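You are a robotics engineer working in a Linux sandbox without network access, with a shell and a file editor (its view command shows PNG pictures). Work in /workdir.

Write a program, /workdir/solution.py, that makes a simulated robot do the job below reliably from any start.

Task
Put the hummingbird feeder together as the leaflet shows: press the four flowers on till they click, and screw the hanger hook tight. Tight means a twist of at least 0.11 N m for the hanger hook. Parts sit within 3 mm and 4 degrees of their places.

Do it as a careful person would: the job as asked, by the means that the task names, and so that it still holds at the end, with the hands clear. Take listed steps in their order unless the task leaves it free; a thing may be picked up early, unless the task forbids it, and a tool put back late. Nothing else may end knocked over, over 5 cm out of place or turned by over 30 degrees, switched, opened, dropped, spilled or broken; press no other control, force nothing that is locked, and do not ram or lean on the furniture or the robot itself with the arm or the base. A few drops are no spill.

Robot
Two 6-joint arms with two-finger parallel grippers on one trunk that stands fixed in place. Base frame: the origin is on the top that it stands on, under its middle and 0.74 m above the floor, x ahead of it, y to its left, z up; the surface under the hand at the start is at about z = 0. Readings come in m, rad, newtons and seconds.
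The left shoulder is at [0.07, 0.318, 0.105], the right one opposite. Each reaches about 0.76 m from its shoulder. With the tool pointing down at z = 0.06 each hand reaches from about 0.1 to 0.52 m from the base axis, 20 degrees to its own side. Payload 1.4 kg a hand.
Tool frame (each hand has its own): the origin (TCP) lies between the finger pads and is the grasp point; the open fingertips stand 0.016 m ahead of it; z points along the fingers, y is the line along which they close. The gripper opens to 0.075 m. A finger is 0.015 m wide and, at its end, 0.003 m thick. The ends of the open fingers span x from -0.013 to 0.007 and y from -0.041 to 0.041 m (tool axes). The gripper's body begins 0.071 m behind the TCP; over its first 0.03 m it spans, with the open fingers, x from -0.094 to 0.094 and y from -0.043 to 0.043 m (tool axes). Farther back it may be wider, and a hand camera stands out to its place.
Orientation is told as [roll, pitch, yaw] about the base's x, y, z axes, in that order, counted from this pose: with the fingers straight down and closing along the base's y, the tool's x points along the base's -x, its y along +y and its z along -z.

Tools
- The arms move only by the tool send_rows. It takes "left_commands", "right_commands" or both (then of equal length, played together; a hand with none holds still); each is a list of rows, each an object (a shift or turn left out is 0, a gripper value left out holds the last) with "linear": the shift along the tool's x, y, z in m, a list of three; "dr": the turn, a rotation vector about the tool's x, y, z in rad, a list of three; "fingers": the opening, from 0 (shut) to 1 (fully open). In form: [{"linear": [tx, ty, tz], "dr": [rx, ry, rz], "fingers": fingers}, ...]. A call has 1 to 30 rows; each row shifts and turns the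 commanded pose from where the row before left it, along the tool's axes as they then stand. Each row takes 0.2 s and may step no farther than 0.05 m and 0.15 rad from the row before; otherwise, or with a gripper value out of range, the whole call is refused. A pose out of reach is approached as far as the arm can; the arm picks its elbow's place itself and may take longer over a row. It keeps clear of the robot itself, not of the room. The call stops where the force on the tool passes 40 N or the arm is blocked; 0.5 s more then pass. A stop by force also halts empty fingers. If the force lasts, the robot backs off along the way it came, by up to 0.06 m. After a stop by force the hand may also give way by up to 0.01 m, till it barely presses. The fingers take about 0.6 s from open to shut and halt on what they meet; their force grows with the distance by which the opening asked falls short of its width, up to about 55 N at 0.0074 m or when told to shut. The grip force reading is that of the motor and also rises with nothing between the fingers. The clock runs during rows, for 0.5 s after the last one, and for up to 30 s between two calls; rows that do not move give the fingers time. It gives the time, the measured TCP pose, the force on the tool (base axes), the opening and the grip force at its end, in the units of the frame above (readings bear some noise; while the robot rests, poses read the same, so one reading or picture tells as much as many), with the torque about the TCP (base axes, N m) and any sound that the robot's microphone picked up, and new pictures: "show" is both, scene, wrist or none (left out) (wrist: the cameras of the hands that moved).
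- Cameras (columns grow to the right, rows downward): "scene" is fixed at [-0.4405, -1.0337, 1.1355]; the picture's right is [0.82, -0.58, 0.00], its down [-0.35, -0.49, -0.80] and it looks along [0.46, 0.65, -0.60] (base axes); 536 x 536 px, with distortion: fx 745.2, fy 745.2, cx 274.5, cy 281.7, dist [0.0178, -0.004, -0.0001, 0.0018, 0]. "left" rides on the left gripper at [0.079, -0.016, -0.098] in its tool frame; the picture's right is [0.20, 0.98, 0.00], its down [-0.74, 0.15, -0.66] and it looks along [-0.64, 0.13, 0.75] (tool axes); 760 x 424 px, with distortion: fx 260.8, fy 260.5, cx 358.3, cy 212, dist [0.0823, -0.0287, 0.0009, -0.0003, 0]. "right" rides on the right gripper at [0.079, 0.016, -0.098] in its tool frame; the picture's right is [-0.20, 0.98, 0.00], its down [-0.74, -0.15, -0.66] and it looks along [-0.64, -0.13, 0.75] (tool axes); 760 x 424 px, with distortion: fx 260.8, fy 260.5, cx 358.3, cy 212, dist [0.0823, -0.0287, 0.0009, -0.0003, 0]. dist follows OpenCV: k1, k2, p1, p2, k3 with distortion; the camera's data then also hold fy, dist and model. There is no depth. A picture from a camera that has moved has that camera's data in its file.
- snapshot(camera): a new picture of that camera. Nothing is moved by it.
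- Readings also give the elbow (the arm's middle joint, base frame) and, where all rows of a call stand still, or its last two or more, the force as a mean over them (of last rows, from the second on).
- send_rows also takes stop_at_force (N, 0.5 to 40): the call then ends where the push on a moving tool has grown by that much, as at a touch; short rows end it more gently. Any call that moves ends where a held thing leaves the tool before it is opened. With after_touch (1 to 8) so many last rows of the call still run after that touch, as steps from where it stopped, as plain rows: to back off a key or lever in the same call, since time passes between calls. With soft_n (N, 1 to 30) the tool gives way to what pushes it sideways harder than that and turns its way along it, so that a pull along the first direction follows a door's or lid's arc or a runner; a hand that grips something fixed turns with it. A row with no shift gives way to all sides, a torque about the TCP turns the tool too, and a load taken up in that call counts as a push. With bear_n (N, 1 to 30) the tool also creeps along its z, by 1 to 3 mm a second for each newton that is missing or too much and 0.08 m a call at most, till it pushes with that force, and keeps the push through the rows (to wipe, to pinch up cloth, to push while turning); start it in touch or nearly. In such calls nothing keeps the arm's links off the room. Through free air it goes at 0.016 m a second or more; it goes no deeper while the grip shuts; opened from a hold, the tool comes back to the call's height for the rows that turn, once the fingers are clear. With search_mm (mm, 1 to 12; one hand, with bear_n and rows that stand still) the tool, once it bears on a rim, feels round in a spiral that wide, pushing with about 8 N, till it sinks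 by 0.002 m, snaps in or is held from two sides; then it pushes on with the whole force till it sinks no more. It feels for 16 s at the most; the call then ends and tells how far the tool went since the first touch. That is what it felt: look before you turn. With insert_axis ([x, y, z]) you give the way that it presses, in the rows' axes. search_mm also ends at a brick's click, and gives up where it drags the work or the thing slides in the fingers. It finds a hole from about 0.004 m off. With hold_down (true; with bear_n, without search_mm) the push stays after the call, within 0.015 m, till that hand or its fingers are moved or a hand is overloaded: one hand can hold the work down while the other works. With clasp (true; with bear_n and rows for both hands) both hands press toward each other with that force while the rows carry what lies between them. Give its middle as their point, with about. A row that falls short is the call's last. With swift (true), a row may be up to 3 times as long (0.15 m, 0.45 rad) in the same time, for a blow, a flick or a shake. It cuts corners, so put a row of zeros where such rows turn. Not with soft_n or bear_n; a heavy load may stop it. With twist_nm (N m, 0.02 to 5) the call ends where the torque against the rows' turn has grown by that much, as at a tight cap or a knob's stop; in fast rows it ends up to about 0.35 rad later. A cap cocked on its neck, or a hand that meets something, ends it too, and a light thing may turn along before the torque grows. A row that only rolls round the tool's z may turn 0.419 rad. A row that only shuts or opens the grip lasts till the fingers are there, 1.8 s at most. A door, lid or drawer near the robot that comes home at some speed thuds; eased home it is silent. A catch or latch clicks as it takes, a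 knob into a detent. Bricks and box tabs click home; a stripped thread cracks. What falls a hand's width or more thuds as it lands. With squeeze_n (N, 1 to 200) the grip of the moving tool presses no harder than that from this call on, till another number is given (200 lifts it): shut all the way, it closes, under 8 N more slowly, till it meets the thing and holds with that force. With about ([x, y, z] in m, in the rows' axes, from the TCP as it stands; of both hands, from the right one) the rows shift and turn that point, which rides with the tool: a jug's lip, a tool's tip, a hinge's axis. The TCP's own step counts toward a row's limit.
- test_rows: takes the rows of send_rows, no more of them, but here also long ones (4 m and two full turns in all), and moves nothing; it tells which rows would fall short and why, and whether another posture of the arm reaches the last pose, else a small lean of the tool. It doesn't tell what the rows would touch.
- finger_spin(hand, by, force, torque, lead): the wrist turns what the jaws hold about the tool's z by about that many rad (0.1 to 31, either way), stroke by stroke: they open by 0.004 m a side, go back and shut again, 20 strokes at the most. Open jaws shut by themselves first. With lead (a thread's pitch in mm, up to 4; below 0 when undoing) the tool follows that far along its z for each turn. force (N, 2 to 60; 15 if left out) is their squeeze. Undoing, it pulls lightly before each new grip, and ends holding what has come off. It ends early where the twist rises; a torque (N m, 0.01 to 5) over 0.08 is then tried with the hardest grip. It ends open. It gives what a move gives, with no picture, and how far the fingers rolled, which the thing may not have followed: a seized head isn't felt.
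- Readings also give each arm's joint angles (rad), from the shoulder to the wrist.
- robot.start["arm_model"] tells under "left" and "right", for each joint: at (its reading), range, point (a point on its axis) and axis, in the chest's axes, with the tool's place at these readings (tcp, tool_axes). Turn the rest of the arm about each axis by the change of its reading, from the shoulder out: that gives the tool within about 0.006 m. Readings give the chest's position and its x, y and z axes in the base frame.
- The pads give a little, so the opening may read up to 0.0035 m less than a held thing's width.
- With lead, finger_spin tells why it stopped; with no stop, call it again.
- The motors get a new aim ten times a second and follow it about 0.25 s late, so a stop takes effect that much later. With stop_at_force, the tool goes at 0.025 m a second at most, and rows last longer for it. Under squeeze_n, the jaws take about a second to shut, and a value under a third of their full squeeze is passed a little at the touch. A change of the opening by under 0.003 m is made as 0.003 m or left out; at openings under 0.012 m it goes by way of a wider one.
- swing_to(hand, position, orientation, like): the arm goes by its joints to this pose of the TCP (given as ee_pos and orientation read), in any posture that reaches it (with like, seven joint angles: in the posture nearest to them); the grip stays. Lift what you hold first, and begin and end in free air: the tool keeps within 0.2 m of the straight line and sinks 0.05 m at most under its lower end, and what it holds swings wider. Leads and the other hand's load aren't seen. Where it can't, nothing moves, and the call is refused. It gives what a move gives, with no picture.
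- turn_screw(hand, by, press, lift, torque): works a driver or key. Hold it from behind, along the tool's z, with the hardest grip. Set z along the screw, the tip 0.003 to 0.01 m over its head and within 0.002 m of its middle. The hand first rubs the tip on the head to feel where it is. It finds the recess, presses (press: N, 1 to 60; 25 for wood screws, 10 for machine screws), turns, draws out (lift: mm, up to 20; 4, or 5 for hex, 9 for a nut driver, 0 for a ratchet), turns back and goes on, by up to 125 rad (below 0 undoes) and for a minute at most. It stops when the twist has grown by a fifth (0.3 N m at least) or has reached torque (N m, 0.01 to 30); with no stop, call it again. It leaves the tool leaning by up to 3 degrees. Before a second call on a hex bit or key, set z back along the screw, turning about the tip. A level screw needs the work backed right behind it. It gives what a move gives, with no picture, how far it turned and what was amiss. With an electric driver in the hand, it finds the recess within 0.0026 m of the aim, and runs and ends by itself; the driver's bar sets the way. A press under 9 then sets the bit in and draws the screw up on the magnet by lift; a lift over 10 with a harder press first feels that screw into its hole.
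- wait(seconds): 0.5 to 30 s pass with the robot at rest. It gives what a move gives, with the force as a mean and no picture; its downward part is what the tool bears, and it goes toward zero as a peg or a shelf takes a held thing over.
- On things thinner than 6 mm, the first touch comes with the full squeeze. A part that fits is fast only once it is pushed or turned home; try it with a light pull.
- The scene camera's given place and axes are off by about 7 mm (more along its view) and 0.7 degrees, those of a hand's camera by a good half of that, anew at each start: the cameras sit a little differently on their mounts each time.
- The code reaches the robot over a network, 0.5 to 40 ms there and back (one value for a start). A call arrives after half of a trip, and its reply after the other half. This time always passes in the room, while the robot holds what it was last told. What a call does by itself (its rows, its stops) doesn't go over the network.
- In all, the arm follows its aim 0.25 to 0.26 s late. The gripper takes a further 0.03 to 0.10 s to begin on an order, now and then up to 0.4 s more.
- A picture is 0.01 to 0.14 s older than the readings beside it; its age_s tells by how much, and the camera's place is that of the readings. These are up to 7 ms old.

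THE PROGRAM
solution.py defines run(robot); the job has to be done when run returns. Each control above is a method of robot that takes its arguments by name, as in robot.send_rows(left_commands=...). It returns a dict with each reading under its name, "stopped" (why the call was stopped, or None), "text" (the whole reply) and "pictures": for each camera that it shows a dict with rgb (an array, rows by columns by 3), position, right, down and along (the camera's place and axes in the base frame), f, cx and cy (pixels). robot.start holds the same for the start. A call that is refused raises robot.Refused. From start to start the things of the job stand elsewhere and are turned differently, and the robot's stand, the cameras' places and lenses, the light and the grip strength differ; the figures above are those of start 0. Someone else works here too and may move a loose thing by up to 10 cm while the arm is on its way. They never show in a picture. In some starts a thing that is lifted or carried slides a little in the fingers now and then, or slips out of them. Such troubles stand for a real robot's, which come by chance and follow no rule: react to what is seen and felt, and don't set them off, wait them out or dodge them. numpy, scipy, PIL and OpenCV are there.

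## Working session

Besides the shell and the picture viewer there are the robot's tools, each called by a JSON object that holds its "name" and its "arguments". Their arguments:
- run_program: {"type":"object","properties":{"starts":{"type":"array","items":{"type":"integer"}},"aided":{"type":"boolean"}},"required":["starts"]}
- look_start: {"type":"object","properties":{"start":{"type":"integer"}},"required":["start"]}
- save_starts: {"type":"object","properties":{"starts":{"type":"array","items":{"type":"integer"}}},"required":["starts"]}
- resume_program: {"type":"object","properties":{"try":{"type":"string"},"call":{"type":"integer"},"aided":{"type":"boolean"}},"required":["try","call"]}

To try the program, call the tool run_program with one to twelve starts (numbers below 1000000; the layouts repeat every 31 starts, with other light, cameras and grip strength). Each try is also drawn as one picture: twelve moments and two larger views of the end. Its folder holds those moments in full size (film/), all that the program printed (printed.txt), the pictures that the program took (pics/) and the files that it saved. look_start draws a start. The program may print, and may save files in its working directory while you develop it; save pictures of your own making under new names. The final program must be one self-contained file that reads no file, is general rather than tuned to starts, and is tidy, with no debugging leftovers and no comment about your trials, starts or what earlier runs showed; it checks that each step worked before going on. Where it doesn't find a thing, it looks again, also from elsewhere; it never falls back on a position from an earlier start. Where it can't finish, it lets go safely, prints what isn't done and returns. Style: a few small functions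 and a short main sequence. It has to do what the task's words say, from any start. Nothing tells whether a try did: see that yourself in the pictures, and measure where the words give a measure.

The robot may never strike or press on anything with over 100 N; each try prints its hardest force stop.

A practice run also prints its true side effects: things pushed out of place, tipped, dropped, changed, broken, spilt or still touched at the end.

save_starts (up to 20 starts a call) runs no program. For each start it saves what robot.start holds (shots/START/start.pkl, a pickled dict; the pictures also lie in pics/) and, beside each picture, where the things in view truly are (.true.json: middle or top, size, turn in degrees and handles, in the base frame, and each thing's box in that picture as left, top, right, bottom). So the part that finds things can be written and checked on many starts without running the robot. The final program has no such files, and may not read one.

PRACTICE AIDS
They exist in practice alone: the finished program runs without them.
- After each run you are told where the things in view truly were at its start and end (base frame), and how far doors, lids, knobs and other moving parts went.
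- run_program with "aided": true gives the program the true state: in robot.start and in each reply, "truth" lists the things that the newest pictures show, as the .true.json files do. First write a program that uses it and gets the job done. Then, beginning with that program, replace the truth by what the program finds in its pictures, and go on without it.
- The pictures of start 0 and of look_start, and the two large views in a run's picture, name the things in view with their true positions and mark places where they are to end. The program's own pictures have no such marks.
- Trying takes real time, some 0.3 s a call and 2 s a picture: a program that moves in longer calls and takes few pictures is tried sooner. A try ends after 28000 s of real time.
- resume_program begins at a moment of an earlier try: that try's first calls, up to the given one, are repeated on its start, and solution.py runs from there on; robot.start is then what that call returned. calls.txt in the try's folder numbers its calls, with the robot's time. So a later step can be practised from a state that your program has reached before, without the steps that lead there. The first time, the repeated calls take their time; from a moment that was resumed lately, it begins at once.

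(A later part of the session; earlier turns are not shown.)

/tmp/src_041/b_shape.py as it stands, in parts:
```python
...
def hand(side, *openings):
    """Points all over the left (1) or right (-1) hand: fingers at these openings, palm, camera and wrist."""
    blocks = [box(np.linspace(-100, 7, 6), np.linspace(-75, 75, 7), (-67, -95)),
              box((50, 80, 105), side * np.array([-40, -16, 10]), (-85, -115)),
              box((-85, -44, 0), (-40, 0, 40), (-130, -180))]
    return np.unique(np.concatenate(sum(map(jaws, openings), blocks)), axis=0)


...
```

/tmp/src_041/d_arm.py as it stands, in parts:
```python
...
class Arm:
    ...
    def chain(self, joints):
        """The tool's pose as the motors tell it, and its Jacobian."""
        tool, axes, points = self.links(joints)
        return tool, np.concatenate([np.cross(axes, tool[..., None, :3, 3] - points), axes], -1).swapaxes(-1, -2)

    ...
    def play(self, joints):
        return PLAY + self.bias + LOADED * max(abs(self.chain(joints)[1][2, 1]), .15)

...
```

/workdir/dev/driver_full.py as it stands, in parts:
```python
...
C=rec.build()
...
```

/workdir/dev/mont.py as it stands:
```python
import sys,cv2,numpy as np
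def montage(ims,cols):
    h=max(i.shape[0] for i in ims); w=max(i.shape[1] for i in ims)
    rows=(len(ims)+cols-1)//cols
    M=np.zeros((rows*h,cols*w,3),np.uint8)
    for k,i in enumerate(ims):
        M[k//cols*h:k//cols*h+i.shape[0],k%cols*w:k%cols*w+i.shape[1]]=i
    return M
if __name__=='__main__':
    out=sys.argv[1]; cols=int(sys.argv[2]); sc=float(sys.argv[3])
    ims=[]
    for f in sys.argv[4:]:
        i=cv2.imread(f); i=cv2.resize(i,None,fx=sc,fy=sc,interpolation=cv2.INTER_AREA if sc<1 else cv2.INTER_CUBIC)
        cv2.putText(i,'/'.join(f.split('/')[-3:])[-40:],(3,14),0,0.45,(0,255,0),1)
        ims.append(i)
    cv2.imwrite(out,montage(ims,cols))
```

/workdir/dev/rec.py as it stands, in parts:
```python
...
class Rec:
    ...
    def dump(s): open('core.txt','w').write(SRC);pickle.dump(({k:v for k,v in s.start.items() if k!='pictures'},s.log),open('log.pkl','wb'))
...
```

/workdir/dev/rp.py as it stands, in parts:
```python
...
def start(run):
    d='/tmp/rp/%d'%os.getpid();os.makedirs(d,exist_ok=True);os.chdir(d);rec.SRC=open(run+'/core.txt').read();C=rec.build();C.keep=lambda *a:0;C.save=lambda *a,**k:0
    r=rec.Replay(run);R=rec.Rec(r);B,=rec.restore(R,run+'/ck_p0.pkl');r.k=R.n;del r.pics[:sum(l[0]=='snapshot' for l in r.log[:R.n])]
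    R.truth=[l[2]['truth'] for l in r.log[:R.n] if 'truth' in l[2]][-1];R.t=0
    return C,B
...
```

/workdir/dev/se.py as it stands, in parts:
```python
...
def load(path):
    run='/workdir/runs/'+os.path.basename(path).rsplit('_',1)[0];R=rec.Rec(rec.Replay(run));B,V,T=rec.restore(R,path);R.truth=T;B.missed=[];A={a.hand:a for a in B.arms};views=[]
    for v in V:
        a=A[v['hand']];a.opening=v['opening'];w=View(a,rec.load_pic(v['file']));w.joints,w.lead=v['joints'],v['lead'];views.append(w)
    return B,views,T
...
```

```bash
cd /workdir && cat dev/tr.sh; cat dev/rp.py | head -40; d=runs/041_start198; ls $d | grep fit | sed -n '85,140p' | tr '\n' ' '
```

```text
#!/bin/bash
# tr.sh RUN [N lines before] [which trouble]
awk -v n=${2:-14} -v k=${3:-1} '{a[NR]=$0} /^Trouble:/{c++; if(c==k){for(i=NR-n;i<=NR;i++) print substr(a[i],1,190); exit}}' /workdir/runs/$1/log.txt | sed -E 's/ +/ /g; s/ dish \[[^]]*\]//'
"""replay from the first checkpoint: python dev/rp.py RUN -> /tmp/ins/RUN.pkl (all inspections)"""
import sys,os,io,contextlib,pickle;sys.path.insert(0,'/workdir/dev');import rec
def start(run):
    d='/tmp/rp/%d'%os.getpid();os.makedirs(d,exist_ok=True);os.chdir(d);rec.SRC=open(run+'/core.txt').read();C=rec.build();C.keep=lambda *a:0;C.save=lambda *a,**k:0
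    r=rec.Replay(run);R=rec.Rec(r);B,=rec.restore(R,run+'/ck_p0.pkl');r.k=R.n;del r.pics[:sum(l[0]=='snapshot' for l in r.log[:R.n])]
    R.truth=[l[2]['truth'] for l in r.log[:R.n] if 'truth' in l[2]][-1];R.t=0
    return C,B
def go(C,B):
    with contextlib.redirect_stdout(io.StringIO()):
        try:
            for shape in C.KIT[len(B.fitted):]: C.make_room(B);C.fit_on(B,shape)
        except Exception as e: return repr(e)[:60]
if __name__=='__main__':
    run=os.path.abspath(sys.argv[1]);C,B=start(run);old=C.inspect;out=[]
    def inspect(arm,view):
        r=dict(n=rec.CUR.n,file=view.data['file'],shape=([n for n in rec.SHAPES if getattr(C,n) is arm.load.shape]+[None])[0],tool=arm.tool,eye=view.eye,held=arm.held,mount=arm.mount,hidden=C.np.packbits(view.hidden>0),source=arm.source,hand=arm.hand,truth=rec.truth_of(rec.CUR,arm.load.shape.name,(arm.tool@arm.held)[:3,3]))
        r['share']=old(arm,view);r['after']=arm.held;out.append(r);return r['share']
    C.inspect=inspect;e=go(C,B)
    pickle.dump(out,open('/tmp/ins/'+os.path.basename(run)+'.pkl','wb'));print(os.path.basename(run),len(out),e)
```

```bash
cd /workdir && python - <<'P'
import pickle,numpy as np
np.set_printoptions(suppress=True,linewidth=200,precision=3)
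s,L=pickle.load(open('runs/041_start198/log.pkl','rb'))
for k in list(range(436,449))+list(range(458,467)):
    n,kw,r=L[k]
    if 'left_joint angles' in r:
        rows=kw.get('left_commands',[])
        h=[t for t in r.get('truth',[]) if t['name']=='hanger hook']
        print(k+1,n,len(rows),np.array(r['left_joint angles'])[[0,1,3,4,5,6]],np.array(r['left_ee_pos']),r['left_contact_force'],r['stopped'],h and (h[0]['centre'],h[0]['yaw'],h[0]['tilt']))
    else: print(k+1,n)
P
```

```text
437 send_rows 30 [-0.148  0.775  1.131  0.349  1.653  0.12 ] [0.667 0.399 0.085] [0.7, 0.1, 2.6] None ([0.723, 0.411, 0.012], -30.0, 90)
438 send_rows 4 [-0.148  0.812  1.136  0.305  1.653  0.12 ] [0.672 0.4   0.067] [-3.2, -0.3, 1.7] None ([0.723, 0.411, 0.012], -30.0, 90)
439 wait 0 [-0.148  0.812  1.136  0.305  1.653  0.12 ] [0.672 0.4   0.067] [-3.3, -1.2, 2.3] None ([0.723, 0.411, 0.012], -30.0, 90)
440 snapshot
441 send_rows 10 [-0.154  1.058  0.702  0.475  1.655  0.12 ] [0.715 0.41  0.065] [-16.4, -3.6, -2.6] None ([0.723, 0.411, 0.012], -30.0, 90)
442 send_rows 7 [-0.157  1.025  0.792  0.38   1.656  0.119] [0.717 0.413 0.064] [14.0, 2.2, 1.9] None ([0.723, 0.411, 0.012], -30.0, 90)
443 send_rows 4 [-0.157  1.049  0.803  0.37   1.656  0.119] [0.716 0.413 0.046] [-2.6, -1.0, 1.6] None ([0.723, 0.411, 0.012], -30.0, 90)
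444 send_rows 3 [-0.157  1.028  0.81   0.36   1.655  0.119] [0.717 0.413 0.058] [17.3, 2.5, 0.8] None ([0.723, 0.411, 0.012], -30.0, 90)
445 send_rows 5 [-0.159  1.054  0.845  0.33   1.653  0.115] [0.715 0.414 0.032] [-3.2, -1.6, 2.1] None ([0.723, 0.411, 0.012], -30.0, 90)
446 send_rows 4 [-0.164  1.044  0.848  0.309  1.649  0.115] [0.717 0.417 0.041] [16.8, 2.1, 0.4] None ([0.723, 0.411, 0.012], -30.0, 90)
447 send_rows 1 [-0.164  1.033  0.859  0.298  1.649  0.113] [0.718 0.418 0.045] [6.3, -0.3, -1.0] None ([0.719, 0.412, 0.011], -26.0, 93)
448 send_rows 1 [-0.166  1.033  0.859  0.298  1.649  0.113] [0.718 0.418 0.045] [5.7, 0.4, -1.1] None ([0.719, 0.412, 0.011], -26.0, 93)
449 send_rows 6 [-0.159  1.044  0.646  0.499  1.655  0.119] [0.719 0.414 0.093] [-3.7, -0.4, 1.7] None ([0.719, 0.412, 0.011], -25.0, 93)
459 snapshot
460 send_rows 9 [-0.169  1.026  0.768  0.435  1.634  0.101] [0.711 0.417 0.065] [-16.9, -4.1, -1.4] None ([0.718, 0.412, 0.01], -23.0, 94)
461 send_rows 6 [-0.171  1.014  0.827  0.36   1.634  0.099] [0.714 0.419 0.06 ] [17.2, 2.6, -0.7] None ([0.718, 0.412, 0.01], -23.0, 94)
462 send_rows 4 [-0.175  1.011  0.843  0.346  1.634  0.098] [0.713 0.421 0.057] [14.6, 1.9, 0.7] None ([0.718, 0.412, 0.01], -23.0, 94)
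463 send_rows 5 [-0.175  1.014  0.897  0.297  1.628  0.098] [0.711 0.42  0.041] [2.5, 0.8, -1.0] None ([0.718, 0.412, 0.01], -23.0, 94)
464 send_rows 4 [-0.175  1.031  0.906  0.284  1.628  0.096] [0.71  0.42  0.029] [0.1, -0.7, 3.3] None ([0.718, 0.412, 0.01], -23.0, 94)
465 send_rows 1 [-0.175  1.031  0.908  0.243  1.623  0.096] [0.717 0.42  0.034] [0.0, -0.6, 2.8] None ([0.725, 0.417, 0.009], -51.0, 97)
466 send_rows 1 [-0.175  1.033  0.909  0.253  1.623  0.096] [0.715 0.42  0.031] [-7.3, -0.8, 0.8] None ([0.725, 0.418, 0.009], -51.0, 96)
467 send_rows 7 [-0.175  0.983  0.728  0.473  1.627  0.096] [0.711 0.42  0.103] [-3.9, -0.4, -3.1] None ([0.725, 0.418, 0.009], -51.0, 96)
```

```bash
cd /workdir && cat > dev/fr.py <<'P'
"""replay; collects the shoulder's lead after each follow"""
import sys,os,pickle;sys.path.insert(0,'/workdir/dev');import rp,rec,numpy as np
run=os.path.abspath(sys.argv[1]);C,B=rp.start(run);old=C.Arm.follow;out=[]
def follow(arm,path,*a,**k):
    j0=arm.joints.copy();b=arm.bias.copy()
    old(arm,path,*a,**k)
    out.append(dict(n=rec.CUR.n,hand=arm.hand,j0=j0,goal=np.array(path[-1]),j=arm.joints.copy(),aim=arm.aim.copy(),lever=arm.chain(arm.joints)[1][2].copy(),bias=b,play=arm.play(arm.joints),load=bool(arm.load)))
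C.Arm.follow=follow;e=rp.go(C,B)
pickle.dump(out,open('/tmp/fr_'+os.path.basename(run)+'.pkl','wb'));print(run,len(out),e)
P
(timeout 500 python dev/fr.py runs/041_start198 &  timeout 500 python dev/fr.py runs/039_start167; wait); ls runs | grep -E "start(105|117|24|12)$"
```

```text
/workdir/runs/039_start167 131 Slip('the left arm was stopped: stopped in row 5 (left hand)
/workdir/runs/041_start198 146 Trouble('the hanger hook is not where it was')
008_start12
008_start24
024_start12
033_start24
034_start12
037_start105
037_start117
```

```bash
cd /workdir && dev/tr.sh 041_start203 14 1; echo; dev/tr.sh 041_start203 14 2; echo; dev/tr.sh 041_start214 14 1; grep -n "^Trouble" runs/041_start203/log.txt runs/041_start214/log.txt | cut -c1-400
```

```text
 held 0.95 [ 1.4 0.2 4.9 -4.8 14.3 -1.7]
 [94 160s] down 25 e[-1.1 -0.3 -3.6] 1.1d f[ 7 -3 2] w9.0 | true z 19 tilt 1 off [0 0] t1
 [95 162s] down 11 e[-1.4 0.1 -4.1] 0.8d f[ 7 -3 1] w9.0 | true z 5 tilt 0 off [0 0] t0
 [96 163s] down -3 e[-0.9 0.3 4.6] 0.3d f[ 7 -4 4] w9.0 | true z 0 tilt 0 off [0 0] t0
 take perch ring right cost 0.20 pitch 0 [0.45 0.45 1.69 0.94 1.55 0.07] 0.021
 vantage [-0.08 -0.06 0.04] [-0.76 -0.68 -0.65]
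 spot perch ring 0.93 0.93 [0.3 0.8 1.8]
 [108 176s] down 27 e[-0.3 0.9 1.9] 0.2d f[0 0 2] w20.5 
 [109 177s] down 14 e[-0. 1.1 0.9] 0.2d f[0 1 3] w20.5 
 [110 178s] down 0 e[-0.7 1.3 -0.1] 0.1d f[-1 2 2] w20.5 
 [111 179s] shut e[-0.6 1.3 -0.5] 0.1d f[1 2 5] w4.1 | true z 0 tilt 0
 held 0.86 [ 1.9 1.6 1. -7.7 2.2 -12.9]
 vantage [-0.04 -0.06 0. ] [-0.8 -0.79 -0.56]
[]
Trouble: the right arm was stopped: stopped in row 11 (right hand): the held thing left the tool; the commanded pose is now the measured one.

 held 0.87 [-0.3 -0. -0.2 -2.7 -0.4 0.7]
 [570 785s] down 36 e[-0.6 -0.4 -2.3] 1.3d f[0 2 2] w2.8 | true z 36 tilt 1
 [571 787s] down 23 e[ 0.4 -0.7 -1.6] 1.0d f[1 1 2] w2.8 | true z 23 tilt 1
 [572 788s] down 10 e[-1.5 -0.8 -2. ] 1.0d f[0 2 3] w2.8 | true z 9 tilt 1
 [573 790s] down -3 e[-0.1 -0.3 6.1] 1.7d f[-3 1 8] w2.8 | true z 5 tilt 2 the right forearm leant on something, up to 10 N
 take hanger hook right cost 0.56 pitch 20 [ 0.53 -0.14 2.05 0.84 1.68 0.34] 0.045
 vantage [0. 0. 0.] [-0.99 -0.9 -0.88]
 spot hanger hook 0.87 0.87 [ 2. -2.6 -1.4]
 [585 805s] down 27 e[ 1.1 -0.2 0.1] 0.1d f[-1 1 3] w45.1 
 [586 807s] down 14 e[0.3 0.7 0.3] 0.5d f[4 2 4] w45.1 
 [587 808s] down 0 e[-1.1 -0.8 -0.7] 0.2d f[4 4 2] w45.1 
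 [588 809s] shut e[-0.8 -1.1 -0.9] 0.1d f[3 4 2] w3.2 | true z 0 tilt 0
 held 0.96 [ 0.3 -1. 0. -20.6 -0.1 -58.1]
[]
Trouble: the right arm was stopped: stopped in row 5 (right hand): the held thing left the tool; the commanded pose is now the measured one.

 ant moat [3.32, 0.13, 0.06, 0.05]
found [('dish', 2.9), ('ring', 2.6), ('over', 2.5), ('hook', 2.2), ('ower', 6.2), ('ower', 3.3), ('ower', 3.0), ('ower', 1.7), ('moat', 3.3)]
; ring [-3. -3.]; cover [-8. 1.]; hook [-3. -3.]; lower [-6. 0.]; lower [-7. 1.]; lower [-7. -0.]; lower [-9. 1.]; moat [-1. -2.]; 
== checkpoint p0 call 74 t 110 cpu 28 real 288
 awkward 5.6
 take nectar dish right cost 0.47 pitch 10 [-0.11 0.21 1.75 1. 1.53 -0.07] 0.04
 vantage [-0.04 0. 0. ] [-0.92 -0.84 -0.8 ]
 spot nectar dish 0.9 0.9 [0.1 0.7 2.2]
 [86 148s] down 27 e[0. 1.5 0.5] 0.2d f[0 1 3] w40.0 
 [87 150s] down 14 e[ 0.1 -0.1 -0.1] 0.4d f[0 0 3] w40.0 
 [88 151s] down 0 e[-0. -0.4 1.5] 0.4d f[-2 1 4] w40.0 
 [89 152s] shut e[-0.3 -0.7 0.2] 0.1d f[-2 1 4] w9.2 | true z 0 tilt 0 off [0 0] t0
 held 0.91 [ 0.4 -0.4 0.4 -1.8 -17.7 13.1]
[]
Trouble: the right arm was stopped: stopped in row 8 (right hand): the held thing left the tool; the commanded pose is now the measured one.
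runs/041_start203/log.txt:34:Trouble: the right arm was stopped: stopped in row 11 (right hand): the held thing left the tool; the commanded pose is now the measured one.
runs/041_start203/log.txt:273:Trouble: the right arm was stopped: stopped in row 5 (right hand): the held thing left the tool; the commanded pose is now the measured one.
runs/041_start203/log.txt:491:Trouble: the hanger hook does not go on.
runs/041_start214/log.txt:21:Trouble: the right arm was stopped: stopped in row 8 (right hand): the held thing left the tool; the commanded pose is now the measured one.
```

```bash
cd /workdir && sed -n '274,492p' runs/041_start203/log.txt | sed -E 's/ +/ /g; s/ dish \[[^]]*\]//' | cut -c1-150 | awk 'NR<75 || NR>195'; sed -n '493,545p' runs/041_start203/log.txt | sed -E 's/ +/ /g; s/ dish \[[^]]*\]//' | cut -c1-150
```

```text
== checkpoint trouble call 594 t 815 cpu 105 real 1368
 feeder [1.76]
found [('eder', 1.8)]
 hanger hook [1.22]
found [('eder', 1.8), ('hook', 1.2)]
 hook [-12. -8.]; 
== checkpoint p7 call 667 t 922 cpu 121 real 1488
 awkward 0.0
 take hanger hook right cost 0.55 pitch 20 [ 0.51 -0.15 2.06 0.83 1.66 0.27] 0.045
 vantage [0. 0. 0.] [-0.99 -0.9 -0.86]
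 spot hanger hook 0.82 0.82 [-0.7 0.8 -0.7]
 [678 947s] down 28 e[0.9 0.2 3.5] 0.6d f[0 0 4] w44.6 
 [679 948s] down 14 e[-0.3 1.1 3.4] 0.5d f[0 0 3] w44.6 
 [680 950s] down 0 e[-0. 0.7 3.3] 0.7d f[-1 1 3] w44.6 
 [681 951s] shut e[0.1 0.9 2.7] 0.6d f[-1 0 4] w3.2 | true z 0 tilt 0
 held 0.98 [ 0.9 1. -0.1 -69.7 0.8 -188.7]
 vantage [-0.04 0.06 0. ] [-0.75 -0.73 -0.72]
 held 0.72 [ -0. 0. 0.1 -9.3 -0.1 -21.6]
 spot feeder 0.68 0.68 [-0.6 -2.5 -1. ]
 held 0.61 [ 2.1 0.6 0.6 -1.3 0.1 -4.1]
 spot feeder 0.78 0.78 [0.3 0.5 1.9]
 [697 969s] down 2 e[-1.3 1.4 -2.9] 0.8d f[ 7 -1 5] w3.2 | true z 96 tilt 3 off [3 1] t0
 [698 970s] down -4 e[-1.9 1.7 2.8] 0.3d f[5 0 5] w3.2 | true z 95 tilt 4 off [2 1] t0
 held 0.55 [-2.2 -0.3 0.6 22.3 -0.2 61.2]
 spot feeder 0.77 0.77 [-0.2 0.2 -0.3]
 offset [ 0.1 1.1 93.4]
 held 0.55 [ -1.6 -0.1 0.4 -16.7 0.1 -42.9]
 spot feeder 0.73 0.73 [ 0.5 -0.9 -0.2]
 [703 977s] turned e[0. 0. 0.] 0.0d f[-7 1 -6] w3.2 | true z 95 tilt 5 off [1 0] t0
 held 0.77 [ -4.6 -0.3 0.2 -18. -0.2 -41.5]
 [707 980s] pulled 12.2 rise 1.9 share 0.75 e[ 0.6 1. 12.2] 0.2d f[-7 1 -7] w3.2 | true z 107 tilt 5 off [1 1] t0
 held 0.67 [ -0.5 0.1 0.3 -31. -0.2 -79.9]
 spot feeder 0.81 0.81 [-0.5 0.6 0.9]
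 [712 990s] down 5 e[ 1.6 -0.2 -1.3] 0.5d f[ 6 -1 4] w3.2 | true z 98 tilt 5 off [-1 1] t0
 [713 992s] down -4 e[-0.1 0.3 4.2] 0.4d f[ 6 -1 6] w3.2 | true z 95 tilt 6 off [-2 1] t0
 held 0.69 [ 1.4 0.2 -0.1 38.3 0.1 105.9]
 spot feeder 0.76 0.76 [-0.4 0. -0.6]
 offset [ 0.4 -0.6 94.6]
 held 0.68 [-0.5 -0.2 -0.5 -0.1 -0.1 2.1]
 spot feeder 0.74 0.74 [ 0.6 -0.6 0.2]
 [719 999s] turned e[0. 0. 0.] 0.0d f[-7 0 -6] w3.2 | true z 95 tilt 6 off [-1 2] t0
 held 0.79 [ -0.8 -0. 0.7 -21.3 -0.5 -53.5]
 [722 1002s] pulled 11.9 rise 0.3 share 0.75 e[ 0.6 0.3 11.9] 0.2d f[-6 -1 -8] w3.2 | true z 107 tilt 6 off [-1 2] t0
 held 0.73 [-0.8 0.1 0.4 4.1 -0.2 13. ]
 spot feeder 0.79 0.79 [-0.9 -0.2 1.1]
 [727 1012s] down 5 e[ 0. 0.1 -0.7] 0.5d f[ 6 -3 4] w3.2 | true z 99 tilt 5 off [-4 1] t0
 [728 1013s] down -4 e[-1. 0.8 2.7] 0.2d f[ 6 -4 6] w3.2 | true z 94 tilt 5 off [-5 2] t0
 held 0.66 [ 0.1 0.1 -0.2 -18.8 -0.4 -48.3]
 spot feeder 0.77 0.77 [ 0. -0.2 -0.5]
 offset [-0.6 -0.4 93.5]
 held 0.8 [ 0.3 -0. -0.1 21.1 0. 61. ]
 spot feeder 0.75 0.75 [ 0.6 0.7 -0.3]
 [735 1021s] turned e[0. 0. 0.] 0.0d f[-7 1 -6] w3.2 | true z 94 tilt 5 off [-3 4] t0
 held 0.74 [ 0.6 0. 0.1 38.1 0.7 102.6]
 [738 1024s] pulled 11.5 rise 0.4 share 0.78 e[ 0.5 0.1 11.5] 0.1d f[-7 0 -6] w3.2 | true z 105 tilt 5 off [-3 4] t0
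 held 0.72 [ -0.7 0.1 0. -12.9 -0.4 -32.5]
 spot feeder 0.79 0.79 [-0.3 0.6 0.9]
 [743 1034s] down 6 e[1. 0.9 0.6] 0.5d f[ 7 -2 4] w3.2 | true z 100 tilt 5 off [-1 5] t0
 [744 1035s] down -4 e[-0.5 0.9 4.1] 0.5d f[ 6 -1 6] w3.2 | true z 95 tilt 6 off [-2 5] t0
 held 0.71 [ 0.7 0.1 -0. 59.3 1.4 159.6]
 spot feeder 0.76 0.76 [ 0. -0.9 -0.3]
 offset [ 1. 2.3 94.4]
 held 0.81 [ 0.5 -0.1 -0.5 -40.6 -1. -107.7]
 spot feeder 0.76 0.76 [ 0.2 0.2 -0.1]
 [752 1044s] turned e[0. 0. 0.] 0.0d f[-5 0 -5] w3.2 | true z 95 tilt 6 off [0 6] t0
 held 0.75 [-0.7 0. 0.3 16.6 0.3 45.8]
 [757 1049s] pulled 11.9 rise 0.3 share 0.76 e[ 0. 1.6 11.9] 0.3d f[-6 0 -6] w3.2 | true z 107 tilt 6 off [-1 7] t0
 held 0.72 [ -0.6 0. 0.2 -39.4 -1.1 -106.6]
 spot feeder 0.8 0.8 [-0.6 0.2 0.7]
 [762 1059s] down 6 e[0.8 1. 0.8] 0.3d f[ 8 -2 5] w3.2 | true z 101 tilt 5 off [-4 2] t0
 [763 1061s] down -4 e[-0.7 1.3 3. ] 0.3d f[ 4 -1 4] w3.2 | true z 93 tilt 6 off [-5 2] t0
 held 0.66 [ -0.4 -0. -0.2 -49.6 -1.4 -134.2]
 spot feeder 0.83 0.83 [-0.7 0. -0.3]
 offset [-0.3 -0.1 93.8]
 held 0.71 [ 0.3 0.1 -0.3 41.9 1.1 115.5]
 spot feeder 0.83 0.83 [-0.4 1.2 -0.1]
 offset [ 0.2 -4.7 94.3]
 held 0.72 [ -0.1 -0.1 0.1 -28.6 -0.8 -79.1]
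 spot feeder 0.84 0.84 [ 0.8 -1.1 0.1]
 [937 1289s] down 6 e[-0.2 0.2 -0.5] 0.1d f[ 6 -3 5] w3.2 | true z 100 tilt 6 off [-1 4] t0
 [938 1290s] down -4 e[-1.9 1.3 3.9] 0.2d f[ 4 -1 4] w3.2 | true z 95 tilt 6 off [-2 4] t0
 held 0.66 [ 0.4 0.1 -0.3 27.6 0.9 75.5]
 spot feeder 0.84 0.84 [-0.7 0.7 -0.3]
 offset [ 2.8 2.5 94.4]
 held 0.8 [ 0.3 -0.1 -0.5 -73.7 -2.3 -202.1]
 spot feeder 0.74 0.74 [ 0.7 -0.7 -0.4]
 [943 1296s] turned e[0. 0. 0.] 0.0d f[-4 1 -6] w3.2 | true z 95 tilt 6 off [0 7] t0
 held 0.7 [ -0. 0. 0.2 -5.6 -0.2 -15.3]
 [947 1300s] pulled 12.0 rise 0.0 share 0.77 e[-1.1 0.8 12. ] 0.4d f[-6 0 -7] w3.2 | true z 107 tilt 6 off [-1 7] t0
 held 0.7 [-1.2 0. 0.4 29.8 0.7 82.1]
 spot feeder 0.82 0.82 [-0.9 0.4 1. ]
 [953 1311s] down 5 e[-0.4 0.2 0.1] 0.4d f[ 8 -1 4] w3.2 | true z 99 tilt 5 off [-9 1] t0
 [954 1313s] down -4 e[-1.5 0.6 4.1] 0.3d f[ 5 -1 5] w3.2 | true z 94 tilt 6 off [-10 2] t0
 held 0.71 [ 0.5 0.1 -0.2 -56.4 -1.8 -152.9]
 spot feeder 0.85 0.85 [-0.1 -0.1 -0.2]
 offset [-4.4 -0.6 94.2]
Trouble: the hanger hook does not go on.
== checkpoint trouble call 959 t 1318 cpu 154 real 2243
 held 0.86 [ -0.5 -0.2 0.5 41.4 1.1 109.8]
 [964 1325s] down 36 e[ 0.2 -1.5 -0.2] 0.3d f[ 0 -2 3] w3.2 | true z 35 tilt 5
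 [965 1327s] down 23 e[-0.2 0.5 0.1] 0.1d f[ 0 -1 2] w3.2 | true z 23 tilt 5
 [966 1328s] down 10 e[-0.6 0.4 -0.2] 0.2d f[1 0 2] w3.2 | true z 9 tilt 5
 [967 1330s] down -3 e[-1. 0.2 2.8] 0.5d f[-2 0 7] w3.2 | true z -1 tilt 5
 feeder [1.87]
found [('eder', 1.9)]
 hanger hook [1.17]
found [('eder', 1.9), ('hook', 1.2)]
 hook [-13. -8.]; 
== checkpoint p7 call 1043 t 1441 cpu 168 real 2380
 awkward 0.0
 take hanger hook right cost 0.56 pitch 20 [ 0.5 -0.12 2.03 0.83 1.67 0.3 ] 0.045
 vantage [0. 0. 0.] [-0.99 -0.9 -0.86]
 spot hanger hook 0.84 0.84 [-0.9 1.7 -1.7]
 [1053 1463s] down 29 e[ 0.7 -0.4 1.3] 0.4d f[0 0 4] w45.1 
 [1054 1464s] down 14 e[-1.2 0.1 0.1] 0.4d f[ 1 -1 3] w45.1 
 [1055 1466s] down 0 e[0.7 0.5 2.7] 0.5d f[-1 1 2] w45.1 
 [1056 1467s] shut e[-0.5 -0.6 -0.2] 0.4d f[0 2 4] w3.2 | true z 0 tilt 0
 held 0.97 [ 0.1 -0.4 0. -23.6 0. -66. ]
 vantage [-0.04 0.06 0. ] [-0.75 -0.74 -0.73]
 held 0.74 [ -0.1 0. -0. -47.8 0.2 -128.5]
 spot feeder 0.69 0.69 [-0.8 0. -0.5]
 held 0.72 [ 1.7 0.2 0.2 16.1 0.1 42.2]
 spot feeder 0.86 0.86 [-0.4 -0.3 1.2]
 [1070 1483s] down 3 e[ 0.5 -1.7 -3.3] 0.7d f[ 4 -3 4] w3.2 | true z 96 tilt 0 off [1 0] t0
 [1071 1485s] down -4 e[-1.2 -0.4 1.5] 0.1d f[ 6 -4 6] w3.2 | true z 94 tilt 0 off [0 0] t0
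 held 0.69 [ -1.1 -0.1 -0. -12.3 -0. -34. ]
 spot feeder 0.79 0.79 [-1. -0.9 0.1]
 offset [ 0.9 0. 91.8]
 held 0.82 [ -0. -0.2 -1.1 -10.8 0. -29.3]
 spot feeder 0.79 0.79 [ 0.1 -2.2 -0.4]
 [1077 1492s] turned e[0. 0. 0.] 0.0d f[-6 0 -6] w3.2 | true z 94 tilt 1 off [-1 0] t0
 held 0.78 [ 0.2 0.2 -0.7 22.7 -0.3 62.7]
 [1080 1495s] pulled 2.1 rise 2.0 share 0.78 e[-4.4 1.9 2.1] 2.6d f[ -7 1 -11] w3.2 | true z 95 tilt 2 off [ 3 -1] t2
 [1081 1496s] down -2 e[-8.4 4.1 2.4] 1.3d f[ 4 -2 8] w3.2 | true z 94 tilt 1 off [ 1 -1] t0
 spot feeder 0.74 0.74 [-10.1 3.2 0.1]
 placed hanger hook 0.67 [ 0.3 1.3 -0.6] tilt [ 0. -0.]
 spot feeder 0.79 0.79 [-0.5 1.3 1.6]
 [1086 1502s] done e[0. 0. 0.] 0.0d f[-7 0 -7] w74.5 | true z 94 tilt 0 off [0 0] t0
== checkpoint p8 call 1086 t 1502 cpu 174 real 2468
 vantage [-0.08 0. 0. ] [-0.76 -0.73 -0.7 ]
 spot feeder 0.65 0.73 [-2.5 0.9 -0.5]
 loop 0.78 126.0
 [1098 1520s] stroke 0 e[0.9 0.2 2.6] 0.9d f[-1 1 0] w1.6 | z 94 t0 yaw 125 rel 124 t0
 [1099 1525s] rolled 0.10 e[ 4.2 -0.3 1.9] 1.6d f[1 0 2] w1.6 | z 94 t0 yaw 55 rel 56 t0
 spot feeder 0.64 0.64 [ 0.2 -3.2 -1.9]
== checkpoint s0 call 1102 t 1527 cpu 177 real 2499
 [1106 1539s] stroke 1 e[2. 1.3 0.9] 0.5d f[-4 3 -3] w1.4 | z 94 t0 yaw 61 rel 61 t0
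 [1108 1549s] rolled 0.07 e[-4.8 0.5 -0.5] 1.1d f[0 0 3] w1.4 | z 93 t0 yaw -124 rel 242 t0
 spot feeder 0.65 0.65 [-4.2 4.2 0.4]
== checkpoint s1 call 1111 t 1551 cpu 178 real 2532
 [1115 1564s] stroke 2 e[ 1.7 -0.5 -1. ] 0.5d f[ 4 -2 2] w1.8 | z 93 t0 yaw -122 rel 244 t0
```

```bash
cd /workdir && python - <<'P'
import pickle,numpy as np
np.set_printoptions(suppress=True,linewidth=200,precision=3)
for r in ('041_start198','039_start167'):
    O=pickle.load(open(f'/tmp/fr_{r}.pkl','rb'));print(r)
    for o in O:
        if abs(o['lever'][1])>.5: print(o['n'],'lev %.2f'%o['lever'][1],'want',(o['goal']-o['j0'])[1:4],'got',(o['j']-o['j0'])[1:4],'lead',(o['aim']-o['j'])[1:4],'play',o['play'][:,1],'bias',o['bias'][:,1])
P
```

```text
041_start198
372 lev -0.52 want [ 1.076 -1.127 -0.374] got [ 1.087 -1.123 -0.38 ] lead [ 0.028  0.015 -0.018] play [-0.039  0.035] bias [0.006 0.003]
375 lev -0.52 want [-0.012  0.041 -0.038] got [-0.003  0.034 -0.033] lead [-0.048  0.027 -0.026] play [-0.039  0.035] bias [ 0.006 -0.001]
376 lev -0.52 want [-0.007  0.062 -0.065] got [-0.002  0.055 -0.062] lead [-0.044  0.03  -0.027] play [-0.039  0.035] bias [ 0.006 -0.001]
377 lev -0.52 want [-0.     0.047 -0.048] got [ 0.001  0.041 -0.044] lead [-0.039  0.031 -0.028] play [-0.039  0.035] bias [ 0.006 -0.001]
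378 lev -0.52 want [ 0.007  0.04  -0.045] got [ 0.015  0.043 -0.042] lead [ 0.027  0.025 -0.029] play [-0.038  0.032] bias [ 0.006 -0.001]
380 lev -0.52 want [-0.019 -0.069  0.078] got [-0.014 -0.065  0.074] lead [-0.043 -0.023  0.016] play [-0.04   0.032] bias [ 0.006 -0.004]
383 lev -0.52 want [-0.012 -0.109  0.116] got [-0.011 -0.112  0.119] lead [-0.041 -0.018  0.012] play [-0.041  0.032] bias [ 0.004 -0.004]
438 lev -0.60 want [ 0.64  -0.481 -1.037] got [ 0.671 -0.489 -1.025] lead [ 0.014  0.026 -0.03 ] play [-0.057  0.041] bias [-0.006  0.003]
441 lev -0.64 want [ 0.221 -0.41   0.156] got [ 0.246 -0.436  0.171] lead [ 0.018  0.01  -0.002] play [-0.06  0.04] bias [-0.006 -0.001]
442 lev -0.65 want [-0.021  0.114 -0.109] got [-0.033  0.091 -0.094] lead [-0.049  0.04  -0.037] play [-0.057  0.04 ] bias [-0.006 -0.005]
443 lev -0.65 want [0.007 0.008 0.001] got [ 0.023  0.013 -0.011] lead [ 0.021  0.013 -0.004] play [-0.06  0.04] bias [-0.006 -0.005]
444 lev -0.65 want [-0.012  0.024 -0.017] got [-0.022  0.008 -0.01 ] lead [-0.05   0.031 -0.029] play [-0.057  0.04 ] bias [-0.006 -0.005]
445 lev -0.64 want [ 0.007  0.048 -0.039] got [ 0.028  0.031 -0.028] lead [ 0.014  0.033 -0.034] play [-0.06  0.04] bias [-0.006 -0.005]
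446 lev -0.65 want [-0.01   0.033 -0.035] got [-0.013  0.009 -0.024] lead [-0.057  0.043 -0.038] play [-0.059  0.04 ] bias [-0.006 -0.005]
449 lev -0.65 want [ 0.002 -0.181  0.207] got [ 0.012 -0.215  0.206] lead [0.02  0.023 0.011] play [-0.061  0.04 ] bias [-0.006 -0.005]
455 lev -0.60 want [-0.244  0.469 -0.197] got [-0.229  0.472 -0.201] lead [ 0.022  0.017 -0.023] play [-0.057  0.037] bias [-0.006 -0.005]
460 lev -0.64 want [ 0.194 -0.347  0.14 ] got [ 0.212 -0.352  0.139] lead [ 0.022 -0.002  0.011] play [-0.06   0.036] bias [-0.006 -0.005]
461 lev -0.64 want [-0.01   0.088 -0.088] got [-0.013  0.062 -0.078] lead [-0.057  0.044 -0.036] play [-0.059  0.036] bias [-0.006 -0.009]
462 lev -0.64 want [ 0.001  0.028 -0.016] got [-0.001  0.013 -0.012] lead [-0.046  0.033 -0.03 ] play [-0.06   0.036] bias [-0.006 -0.009]
463 lev -0.64 want [ 0.003  0.05  -0.041] got [ 0.003  0.054 -0.048] lead [-0.016  0.015 -0.017] play [-0.06   0.036] bias [-0.006 -0.009]
464 lev -0.64 want [ 0.008  0.017 -0.022] got [ 0.018  0.006 -0.009] lead [ 0.026  0.029 -0.035] play [-0.06   0.032] bias [-0.006 -0.009]
467 lev -0.64 want [-0.029 -0.175  0.222] got [-0.049 -0.186  0.222] lead [-0.04   0.003  0.01 ] play [-0.056  0.032] bias [-0.006 -0.013]
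473 lev -0.60 want [-0.204  0.424 -0.188] got [-0.208  0.438 -0.186] lead [ 0.033  0.007 -0.028] play [-0.053  0.029] bias [-0.002 -0.013]
478 lev -0.60 want [-0.01   0.01  -0.015] got [-0.007  0.013 -0.014] lead [ 0.026  0.015 -0.028] play [-0.053  0.029] bias [-0.002 -0.013]
486 lev -0.61 want [ 0.05  -0.098  0.045] got [ 0.058 -0.115  0.047] lead [ 0.021  0.033 -0.029] play [-0.054  0.028] bias [-0.002 -0.013]
489 lev -0.65 want [ 0.288 -0.499  0.235] got [ 0.327 -0.552  0.267] lead [-0.009  0.045 -0.022] play [-0.057  0.03 ] bias [-0.002 -0.015]
490 lev -0.65 want [-0.054  0.178 -0.148] got [-0.048  0.148 -0.142] lead [-0.062  0.046 -0.033] play [-0.059  0.031] bias [-0.002 -0.015]
491 lev -0.65 want [-0.005  0.034 -0.01 ] got [-0.003  0.006 -0.009] lead [-0.059  0.044 -0.029] play [-0.057  0.031] bias [-0.002 -0.015]
492 lev -0.65 want [-0.015  0.085 -0.046] got [-0.02   0.078 -0.047] lead [-0.052  0.023 -0.026] play [-0.055  0.03 ] bias [-0.002 -0.015]
493 lev -0.65 want [ 0.009  0.031 -0.028] got [ 0.024  0.006 -0.023] lead [ 0.015  0.042 -0.032] play [-0.057  0.031] bias [-0.002 -0.015]
496 lev -0.65 want [ 0.02  -0.266  0.275] got [ 0.039 -0.298  0.283] lead [ 0.011  0.024 -0.001] play [-0.057  0.03 ] bias [-0.002 -0.015]
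502 lev -0.61 want [-0.299  0.563 -0.254] got [-0.294  0.558 -0.261] lead [ 0.023  0.025 -0.022] play [-0.054  0.028] bias [-0.002 -0.015]
507 lev -0.60 want [-0.078  0.138 -0.068] got [-0.085  0.141 -0.065] lead [ 0.034  0.02  -0.029] play [-0.052  0.027] bias [-0.002 -0.015]
514 lev -0.59 want [ 0.005 -0.01   0.045] got [-0.006  0.009  0.03 ] lead [ 0.037  0.003 -0.013] play [-0.052  0.026] bias [-0.002 -0.015]
039_start167
387 lev -0.52 want [ 1.041 -1.12   0.249] got [ 1.035 -1.102  0.239] lead [ 0.038 -0.003 -0.01 ] play [-0.041  0.034] bias [ 0.003 -0.005]
390 lev -0.52 want [ 0.012  0.012 -0.028] got [ 0.015  0.02  -0.031] lead [ 0.031  0.007 -0.017] play [-0.041  0.033] bias [ 0.003 -0.002]
391 lev -0.52 want [ 0.001  0.049 -0.057] got [ 0.002  0.067 -0.069] lead [ 0.032 -0.006 -0.007] play [-0.041  0.033] bias [ 0.003 -0.003]
392 lev -0.52 want [ 0.008  0.012 -0.029] got [ 0.011  0.02  -0.031] lead [ 0.031 -0.001 -0.013] play [-0.041  0.032] bias [ 0.003 -0.003]
393 lev -0.52 want [ 0.007  0.025 -0.039] got [ 0.01   0.022 -0.036] lead [ 0.029  0.007 -0.018] play [-0.042  0.031] bias [ 0.003 -0.004]
395 lev -0.52 want [-0.022 -0.05   0.072] got [-0.026 -0.046  0.077] lead [-0.038 -0.029  0.019] play [-0.04   0.031] bias [ 0.003 -0.006]
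398 lev -0.52 want [-0.002 -0.112  0.109] got [-0.005 -0.091  0.096] lead [-0.024 -0.049  0.035] play [-0.04   0.031] bias [ 0.004 -0.006]
426 lev -0.60 want [ 1.105 -0.928 -0.523] got [ 1.102 -0.909 -0.54 ] lead [ 0.039 -0.004 -0.007] play [-0.048  0.037] bias [ 0.003 -0.007]
432 lev -0.64 want [ 0.282 -0.498  0.218] got [ 0.275 -0.477  0.213] lead [ 0.047 -0.053  0.032] play [-0.051  0.042] bias [ 0.003 -0.005]
433 lev -0.64 want [ 0.003  0.049 -0.061] got [ 0.012  0.088 -0.075] lead [ 0.034 -0.024 -0.004] play [-0.051  0.039] bias [ 0.003 -0.003]
434 lev -0.65 want [ 0.012 -0.03  -0.018] got [ 0.011 -0.032 -0.02 ] lead [ 0.039 -0.035 -0.013] play [-0.052  0.039] bias [ 0.003 -0.006]
435 lev -0.65 want [-0.003  0.057 -0.051] got [ 0.004  0.051 -0.043] lead [-0.01   0.017 -0.022] play [-0.052  0.039] bias [ 0.003 -0.006]
437 lev -0.64 want [-0.025 -0.056  0.088] got [-0.041 -0.025  0.093] lead [-0.036 -0.066  0.024] play [-0.047  0.039] bias [ 0.003 -0.006]
443 lev -0.64 want [ 0.031 -0.169  0.124] got [ 0.022 -0.13   0.125] lead [ 0.048 -0.078  0.026] play [-0.047  0.042] bias [ 0.007 -0.006]
```

```bash
cd /workdir && cat > /tmp/a.py <<'P'
import sys,pickle;sys.path.insert(0,'/workdir/dev')
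import rec,pl,numpy as np
from core import *
np.set_printoptions(suppress=True,linewidth=200,precision=3)
for r in ('041_start198','039_start167'):
    B=pl.ck('/workdir/runs/'+r);s,L=pickle.load(open(f'/workdir/runs/{r}/log.pkl','rb'))
    O=pickle.load(open(f'/tmp/fr_{r}.pkl','rb'));print(r)
    for i,o in enumerate(O):
        if abs(o['lever'][1])>.55 or i%12==0:
            a=B.arms[o['hand']=='right'];rp=L[o['n']-1][2];w=np.r_[rp[a.hand+'_contact_force'],rp[a.hand+'_moment']]
            J=a.chain(o['j'])[1];fl=-(w@J)/STIFFNESS;raw=np.array(rp[a.hand+'_joint angles'])[JOINTS];lead=o['aim']-o['j']
            print(o['n'],a.hand[0],'lev %.2f'%o['lever'][1],'lead',lead[1:4],'from force',fl[1:4],'diff mm',(1000*J[:3]@(lead-fl)).round(1),'finer-raw',(o['j']-raw)[1:4])
P
python /tmp/a.py
```

```text
041_start198
120 l lev -0.25 lead [ 0.017  0.021 -0.02 ] from force [ 0.01   0.008 -0.026] diff mm [-5.1  2.4 -4.2] finer-raw [ 0.    -0.     0.001]
146 l lev -0.24 lead [ 0.017  0.016 -0.019] from force [ 0.008  0.009 -0.001] diff mm [-4.  -5.3 -4. ] finer-raw [ 0.001 -0.001  0.001]
179 l lev -0.26 lead [-0.03   0.019 -0.024] from force [0.005 0.027 0.152] diff mm [ 38.6 -20.7  11.9] finer-raw [-0.     0.001 -0.001]
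204 l lev -0.27 lead [ 0.018  0.017 -0.017] from force [ 0.008  0.007 -0.011] diff mm [ 2.9  4.1 -5.6] finer-raw [-0.002  0.002 -0.002]
242 l lev -0.34 lead [ 0.024  0.021 -0.024] from force [0.011 0.01  0.008] diff mm [ 2.2 -4.3 -7.8] finer-raw [-0.001  0.003 -0.002]
266 l lev -0.29 lead [ 0.019  0.034 -0.037] from force [0.033 0.038 0.059] diff mm [ 19.4 -15.5   3.4] finer-raw [ 0.001  0.    -0.001]
307 l lev -0.23 lead [-0.023  0.022 -0.022] from force [0.006 0.026 0.138] diff mm [40.8 -6.8  7.2] finer-raw [-0.     0.002 -0.001]
349 l lev -0.21 lead [-0.014  0.021 -0.024] from force [0.005 0.022 0.096] diff mm [ 14.  -22.4  12.3] finer-raw [-0.001  0.001  0.001]
383 l lev -0.52 lead [-0.041 -0.018  0.012] from force [-0.029 -0.017 -0.016] diff mm [-5.6 -1.5  3.8] finer-raw [-0.001  0.002 -0.002]
409 l lev -0.28 lead [-0.034 -0.011  0.01 ] from force [-0.01  -0.005  0.034] diff mm [7.8 2.3 7.2] finer-raw [ 0.001  0.002 -0.002]
438 l lev -0.60 lead [ 0.014  0.026 -0.03 ] from force [ 0.01  -0.002 -0.044] diff mm [ -9.6   4.1 -15.7] finer-raw [ 0.    -0.    -0.001]
441 l lev -0.64 lead [ 0.018  0.01  -0.002] from force [-0.028 -0.047 -0.336] diff mm [ -71.6  -11.6 -107.7] finer-raw [ 0.    -0.001 -0.   ]
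442 l lev -0.65 lead [-0.049  0.04  -0.037] from force [0.021 0.04  0.268] diff mm [55.5 10.6 96.1] finer-raw [0. 0. 0.]
443 l lev -0.65 lead [ 0.021  0.013 -0.004] from force [ 0.011  0.002 -0.024] diff mm [ -6.5  -0.2 -14.4] finer-raw [-0.001  0.002 -0.001]
444 l lev -0.65 lead [-0.05   0.031 -0.029] from force [0.015 0.043 0.31 ] diff mm [ 64.6   8.2 104.3] finer-raw [-0.002  0.003 -0.002]
445 l lev -0.64 lead [ 0.014  0.033 -0.034] from force [ 0.013  0.001 -0.037] diff mm [ -6.5  -4.  -14.7] finer-raw [ 0.    -0.001 -0.   ]
446 l lev -0.65 lead [-0.057  0.043 -0.038] from force [0.016 0.043 0.296] diff mm [ 64.1   3.6 103. ] finer-raw [-0.003  0.005 -0.003]
449 l lev -0.65 lead [0.02  0.023 0.011] from force [ 0.014  0.003 -0.027] diff mm [ -8.6  -6.  -17.9] finer-raw [-0.001  0.001  0.002]
455 l lev -0.60 lead [ 0.022  0.017 -0.023] from force [ 0.017  0.005 -0.017] diff mm [-1.9  1.2 -7. ] finer-raw [ 0.001 -0.002  0.002]
460 l lev -0.64 lead [ 0.022 -0.002  0.011] from force [-0.018 -0.044 -0.324] diff mm [-68.3 -14.9 -98. ] finer-raw [-0.001  0.002 -0.002]
461 l lev -0.64 lead [-0.057  0.044 -0.036] from force [0.003 0.035 0.287] diff mm [57.5  8.9 89.2] finer-raw [-0.003  0.006 -0.004]
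462 l lev -0.64 lead [-0.046  0.033 -0.03 ] from force [0.013 0.037 0.261] diff mm [55.2  4.  88.5] finer-raw [-0.001  0.003 -0.002]
463 l lev -0.64 lead [-0.016  0.015 -0.017] from force [-0.007  0.     0.022] diff mm [3.6 5.9 6.2] finer-raw [-0.     0.002 -0.001]
464 l lev -0.64 lead [ 0.026  0.029 -0.035] from force [0.025 0.016 0.042] diff mm [11.6 -2.3  6.6] finer-raw [ 0.    -0.001  0.003]
467 l lev -0.64 lead [-0.04   0.003  0.01 ] from force [-0.024 -0.023 -0.115] diff mm [-26.2   1.  -22.2] finer-raw [ 0.002 -0.005  0.003]
473 l lev -0.60 lead [ 0.033  0.007 -0.028] from force [ 0.017  0.001 -0.046] diff mm [ -6.5   6.9 -15.3] finer-raw [ 0.001 -0.001 -0.   ]
478 l lev -0.60 lead [ 0.026  0.015 -0.028] from force [ 0.014 -0.001 -0.053] diff mm [ -7.3  -4.9 -17.6] finer-raw [ 0.001  0.002 -0.002]
486 l lev -0.61 lead [ 0.021  0.033 -0.029] from force [0.02  0.012 0.024] diff mm [ 5.1  1.9 -0.4] finer-raw [-0.001 -0.    -0.002]
489 l lev -0.65 lead [-0.009  0.045 -0.022] from force [0.018 0.018 0.117] diff mm [22.1  4.9 28.6] finer-raw [ 0.003 -0.006  0.004]
490 l lev -0.65 lead [-0.062  0.046 -0.033] from force [0.011 0.036 0.308] diff mm [58.6 29.2 99.2] finer-raw [ 0.002 -0.003  0.003]
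491 l lev -0.65 lead [-0.059  0.044 -0.029] from force [0.002 0.023 0.214] diff mm [38.8 25.  71. ] finer-raw [-0.    -0.001 -0.   ]
492 l lev -0.65 lead [-0.052  0.023 -0.026] from force [-0.002  0.021  0.194] diff mm [40.  15.1 67.7] finer-raw [-0.004  0.007 -0.004]
493 l lev -0.65 lead [ 0.015  0.042 -0.032] from force [0.024 0.018 0.071] diff mm [13.3  8.8 13. ] finer-raw [ 0.002 -0.004  0.002]
496 l lev -0.65 lead [ 0.011  0.024 -0.001] from force [-0.015 -0.028 -0.247] diff mm [-49.2 -17.3 -77.8] finer-raw [-0.006  0.011 -0.007]
502 l lev -0.61 lead [ 0.023  0.025 -0.022] from force [ 0.01  -0.001 -0.043] diff mm [ -8.9  -2.1 -22.4] finer-raw [ 0.002 -0.001 -0.   ]
507 l lev -0.60 lead [ 0.034  0.02  -0.029] from force [ 0.016  0.007 -0.002] diff mm [  2.   -1.4 -12.1] finer-raw [ 0.001  0.001 -0.001]
514 l lev -0.59 lead [ 0.037  0.003 -0.013] from force [0.026 0.017 0.038] diff mm [12.3 -0.   7.2] finer-raw [-0.     0.    -0.001]
039_start167
127 l lev -0.25 lead [ 0.015  0.014 -0.013] from force [ 0.006  0.005 -0.02 ] diff mm [-4.4 -1.3 -3.9] finer-raw [0.    0.    0.001]
152 l lev -0.23 lead [ 0.018  0.011 -0.01 ] from force [ 0.007  0.002 -0.047] diff mm [-5.6 11.3 -3.3] finer-raw [-0.001 -0.     0.001]
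185 l lev -0.25 lead [-0.021  0.005  0.017] from force [0.004 0.023 0.151] diff mm [ 28.8 -21.4  10.9] finer-raw [-0.     0.002  0.001]
212 l lev -0.27 lead [ 0.017  0.013 -0.013] from force [0.009 0.011 0.01 ] diff mm [ 8.  -1.  -2.9] finer-raw [0.001 0.    0.   ]
233 l lev -0.21 lead [-0.02  -0.027  0.023] from force [-0.007 -0.002  0.06 ] diff mm [16.4 -4.2  8.8] finer-raw [ 0.001  0.002 -0.   ]
266 l lev -0.35 lead [-0.037 -0.016  0.018] from force [-0.017 -0.01   0.023] diff mm [ 1.4 -3.1  8.1] finer-raw [-0.003  0.003 -0.001]
300 l lev -0.09 lead [ 0.012  0.012 -0.015] from force [ 0.002  0.005 -0.029] diff mm [-5.9  0.8 -1.6] finer-raw [-0.     0.001  0.001]
348 l lev -0.19 lead [-0.007  0.018 -0.005] from force [0.007 0.014 0.026] diff mm [-7.4 -4.   4.5] finer-raw [-0.001  0.001 -0.002]
387 l lev -0.52 lead [ 0.038 -0.003 -0.01 ] from force [0.017 0.011 0.017] diff mm [ 9.4 -1.  -3.6] finer-raw [-0.002  0.003 -0.001]
410 l lev -0.26 lead [ 0.014  0.01  -0.02 ] from force [0.008 0.011 0.013] diff mm [ 3.8 -8.6  2. ] finer-raw [-0.001  0.002 -0.001]
426 l lev -0.60 lead [ 0.039 -0.004 -0.007] from force [0.024 0.015 0.037] diff mm [11.2  4.2  6.3] finer-raw [-0.002  0.002  0.   ]
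432 l lev -0.64 lead [ 0.047 -0.053  0.032] from force [-0.025 -0.045 -0.327] diff mm [ -66.5  -10.6 -100.6] finer-raw [-0.001 -0.001  0.002]
433 l lev -0.64 lead [ 0.034 -0.024 -0.004] from force [0.01  0.007 0.022] diff mm [8.5 5.2 1.9] finer-raw [-0.003  0.007 -0.003]
434 l lev -0.65 lead [ 0.039 -0.035 -0.013] from force [-0.015 -0.04  -0.31 ] diff mm [-59.7   1.9 -86.3] finer-raw [-0.001  0.003 -0.002]
435 l lev -0.65 lead [-0.01   0.017 -0.022] from force [0.046 0.051 0.27 ] diff mm [63.4 11.7 97.3] finer-raw [-0.002  0.003 -0.002]
437 l lev -0.64 lead [-0.036 -0.066  0.024] from force [-0.045 -0.032 -0.115] diff mm [-18.6  -7.9 -13.9] finer-raw [-0.002  0.003 -0.001]
443 l lev -0.64 lead [ 0.048 -0.078  0.026] from force [-0.031 -0.049 -0.362] diff mm [-71.6  -3.  -99.8] finer-raw [-0.002  0.004 -0.002]
445 l lev -0.28 lead [ 0.023 -0.002 -0.028] from force [ 0.006  0.005 -0.005] diff mm [5.5 1.4 2. ] finer-raw [ 0.     0.002 -0.001]
```

```bash
cd /workdir && d=runs/041_start198; ls $d/fit* | tail -14 | tr '\n' ' '; ls $d/pics/*left.png | sort -t/ -k4 -n | awk -F/ '{split($4,a,"_"); if (a[1]>555 && a[1]<720) print $4}' | tr '\n' ' '; grep -n "snapshot" $d/calls.txt | awk -F: '$1>430 && $1<520' | head
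```

```text
runs/041_start198/fit059_spot64.jpg runs/041_start198/fit060_held73.jpg runs/041_start198/fit061_spot75.jpg runs/041_start198/fit062_spot69.jpg runs/041_start198/fit063_placed.jpg runs/041_start198/fit064_spot72.jpg runs/041_start198/fit065_spot75.jpg runs/041_start198/fit066_spot71.jpg runs/041_start198/fit067_spot21.jpg runs/041_start198/fit068_spot65.jpg runs/041_start198/fit069_spot79.jpg runs/041_start198/fit070_spot0.jpg runs/041_start198/fit071_spot0.jpg runs/041_start198/fit072_spot6.jpg 557_left.png 565_left.png 577_left.png 581_left.png 584_left.png 587_left.png 591_left.png 596_left.png 600_left.png 604_left.png 607_left.png 644_left.png 647_left.png 650_left.png 655_left.png 659_left.png 662_left.png 696_left.png 700_left.png 705_left.png 709_left.png 712_left.png 717_left.png 431:431 638.8 s snapshot
440:440 653.0 s snapshot
459:459 676.6 s snapshot
475:475 696.7 s snapshot
480:480 701.8 s snapshot
488:488 708.4 s snapshot
504:504 730.6 s snapshot
511:511 737.7 s snapshot
519:519 746.4 s snapshot
```

```bash
cd /workdir && d=runs/041_start198; python dev/mont.py /tmp/m.png 3 1 $d/fit065*.jpg $d/fit066*.jpg $d/fit068*.jpg $d/fit069*.jpg $d/fit070*.jpg $d/fit072*.jpg; ls $d/pics/*.png | grep -v 000_ | sort -t/ -k4 -n > /tmp/pp; n=$(head -440 $d/calls.txt | grep -c snapshot); f=$(sed -n "${n}p" /tmp/pp); echo $f; cp $f /tmp/m2.png
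```

```text
runs/041_start198/pics/484_left.png
```

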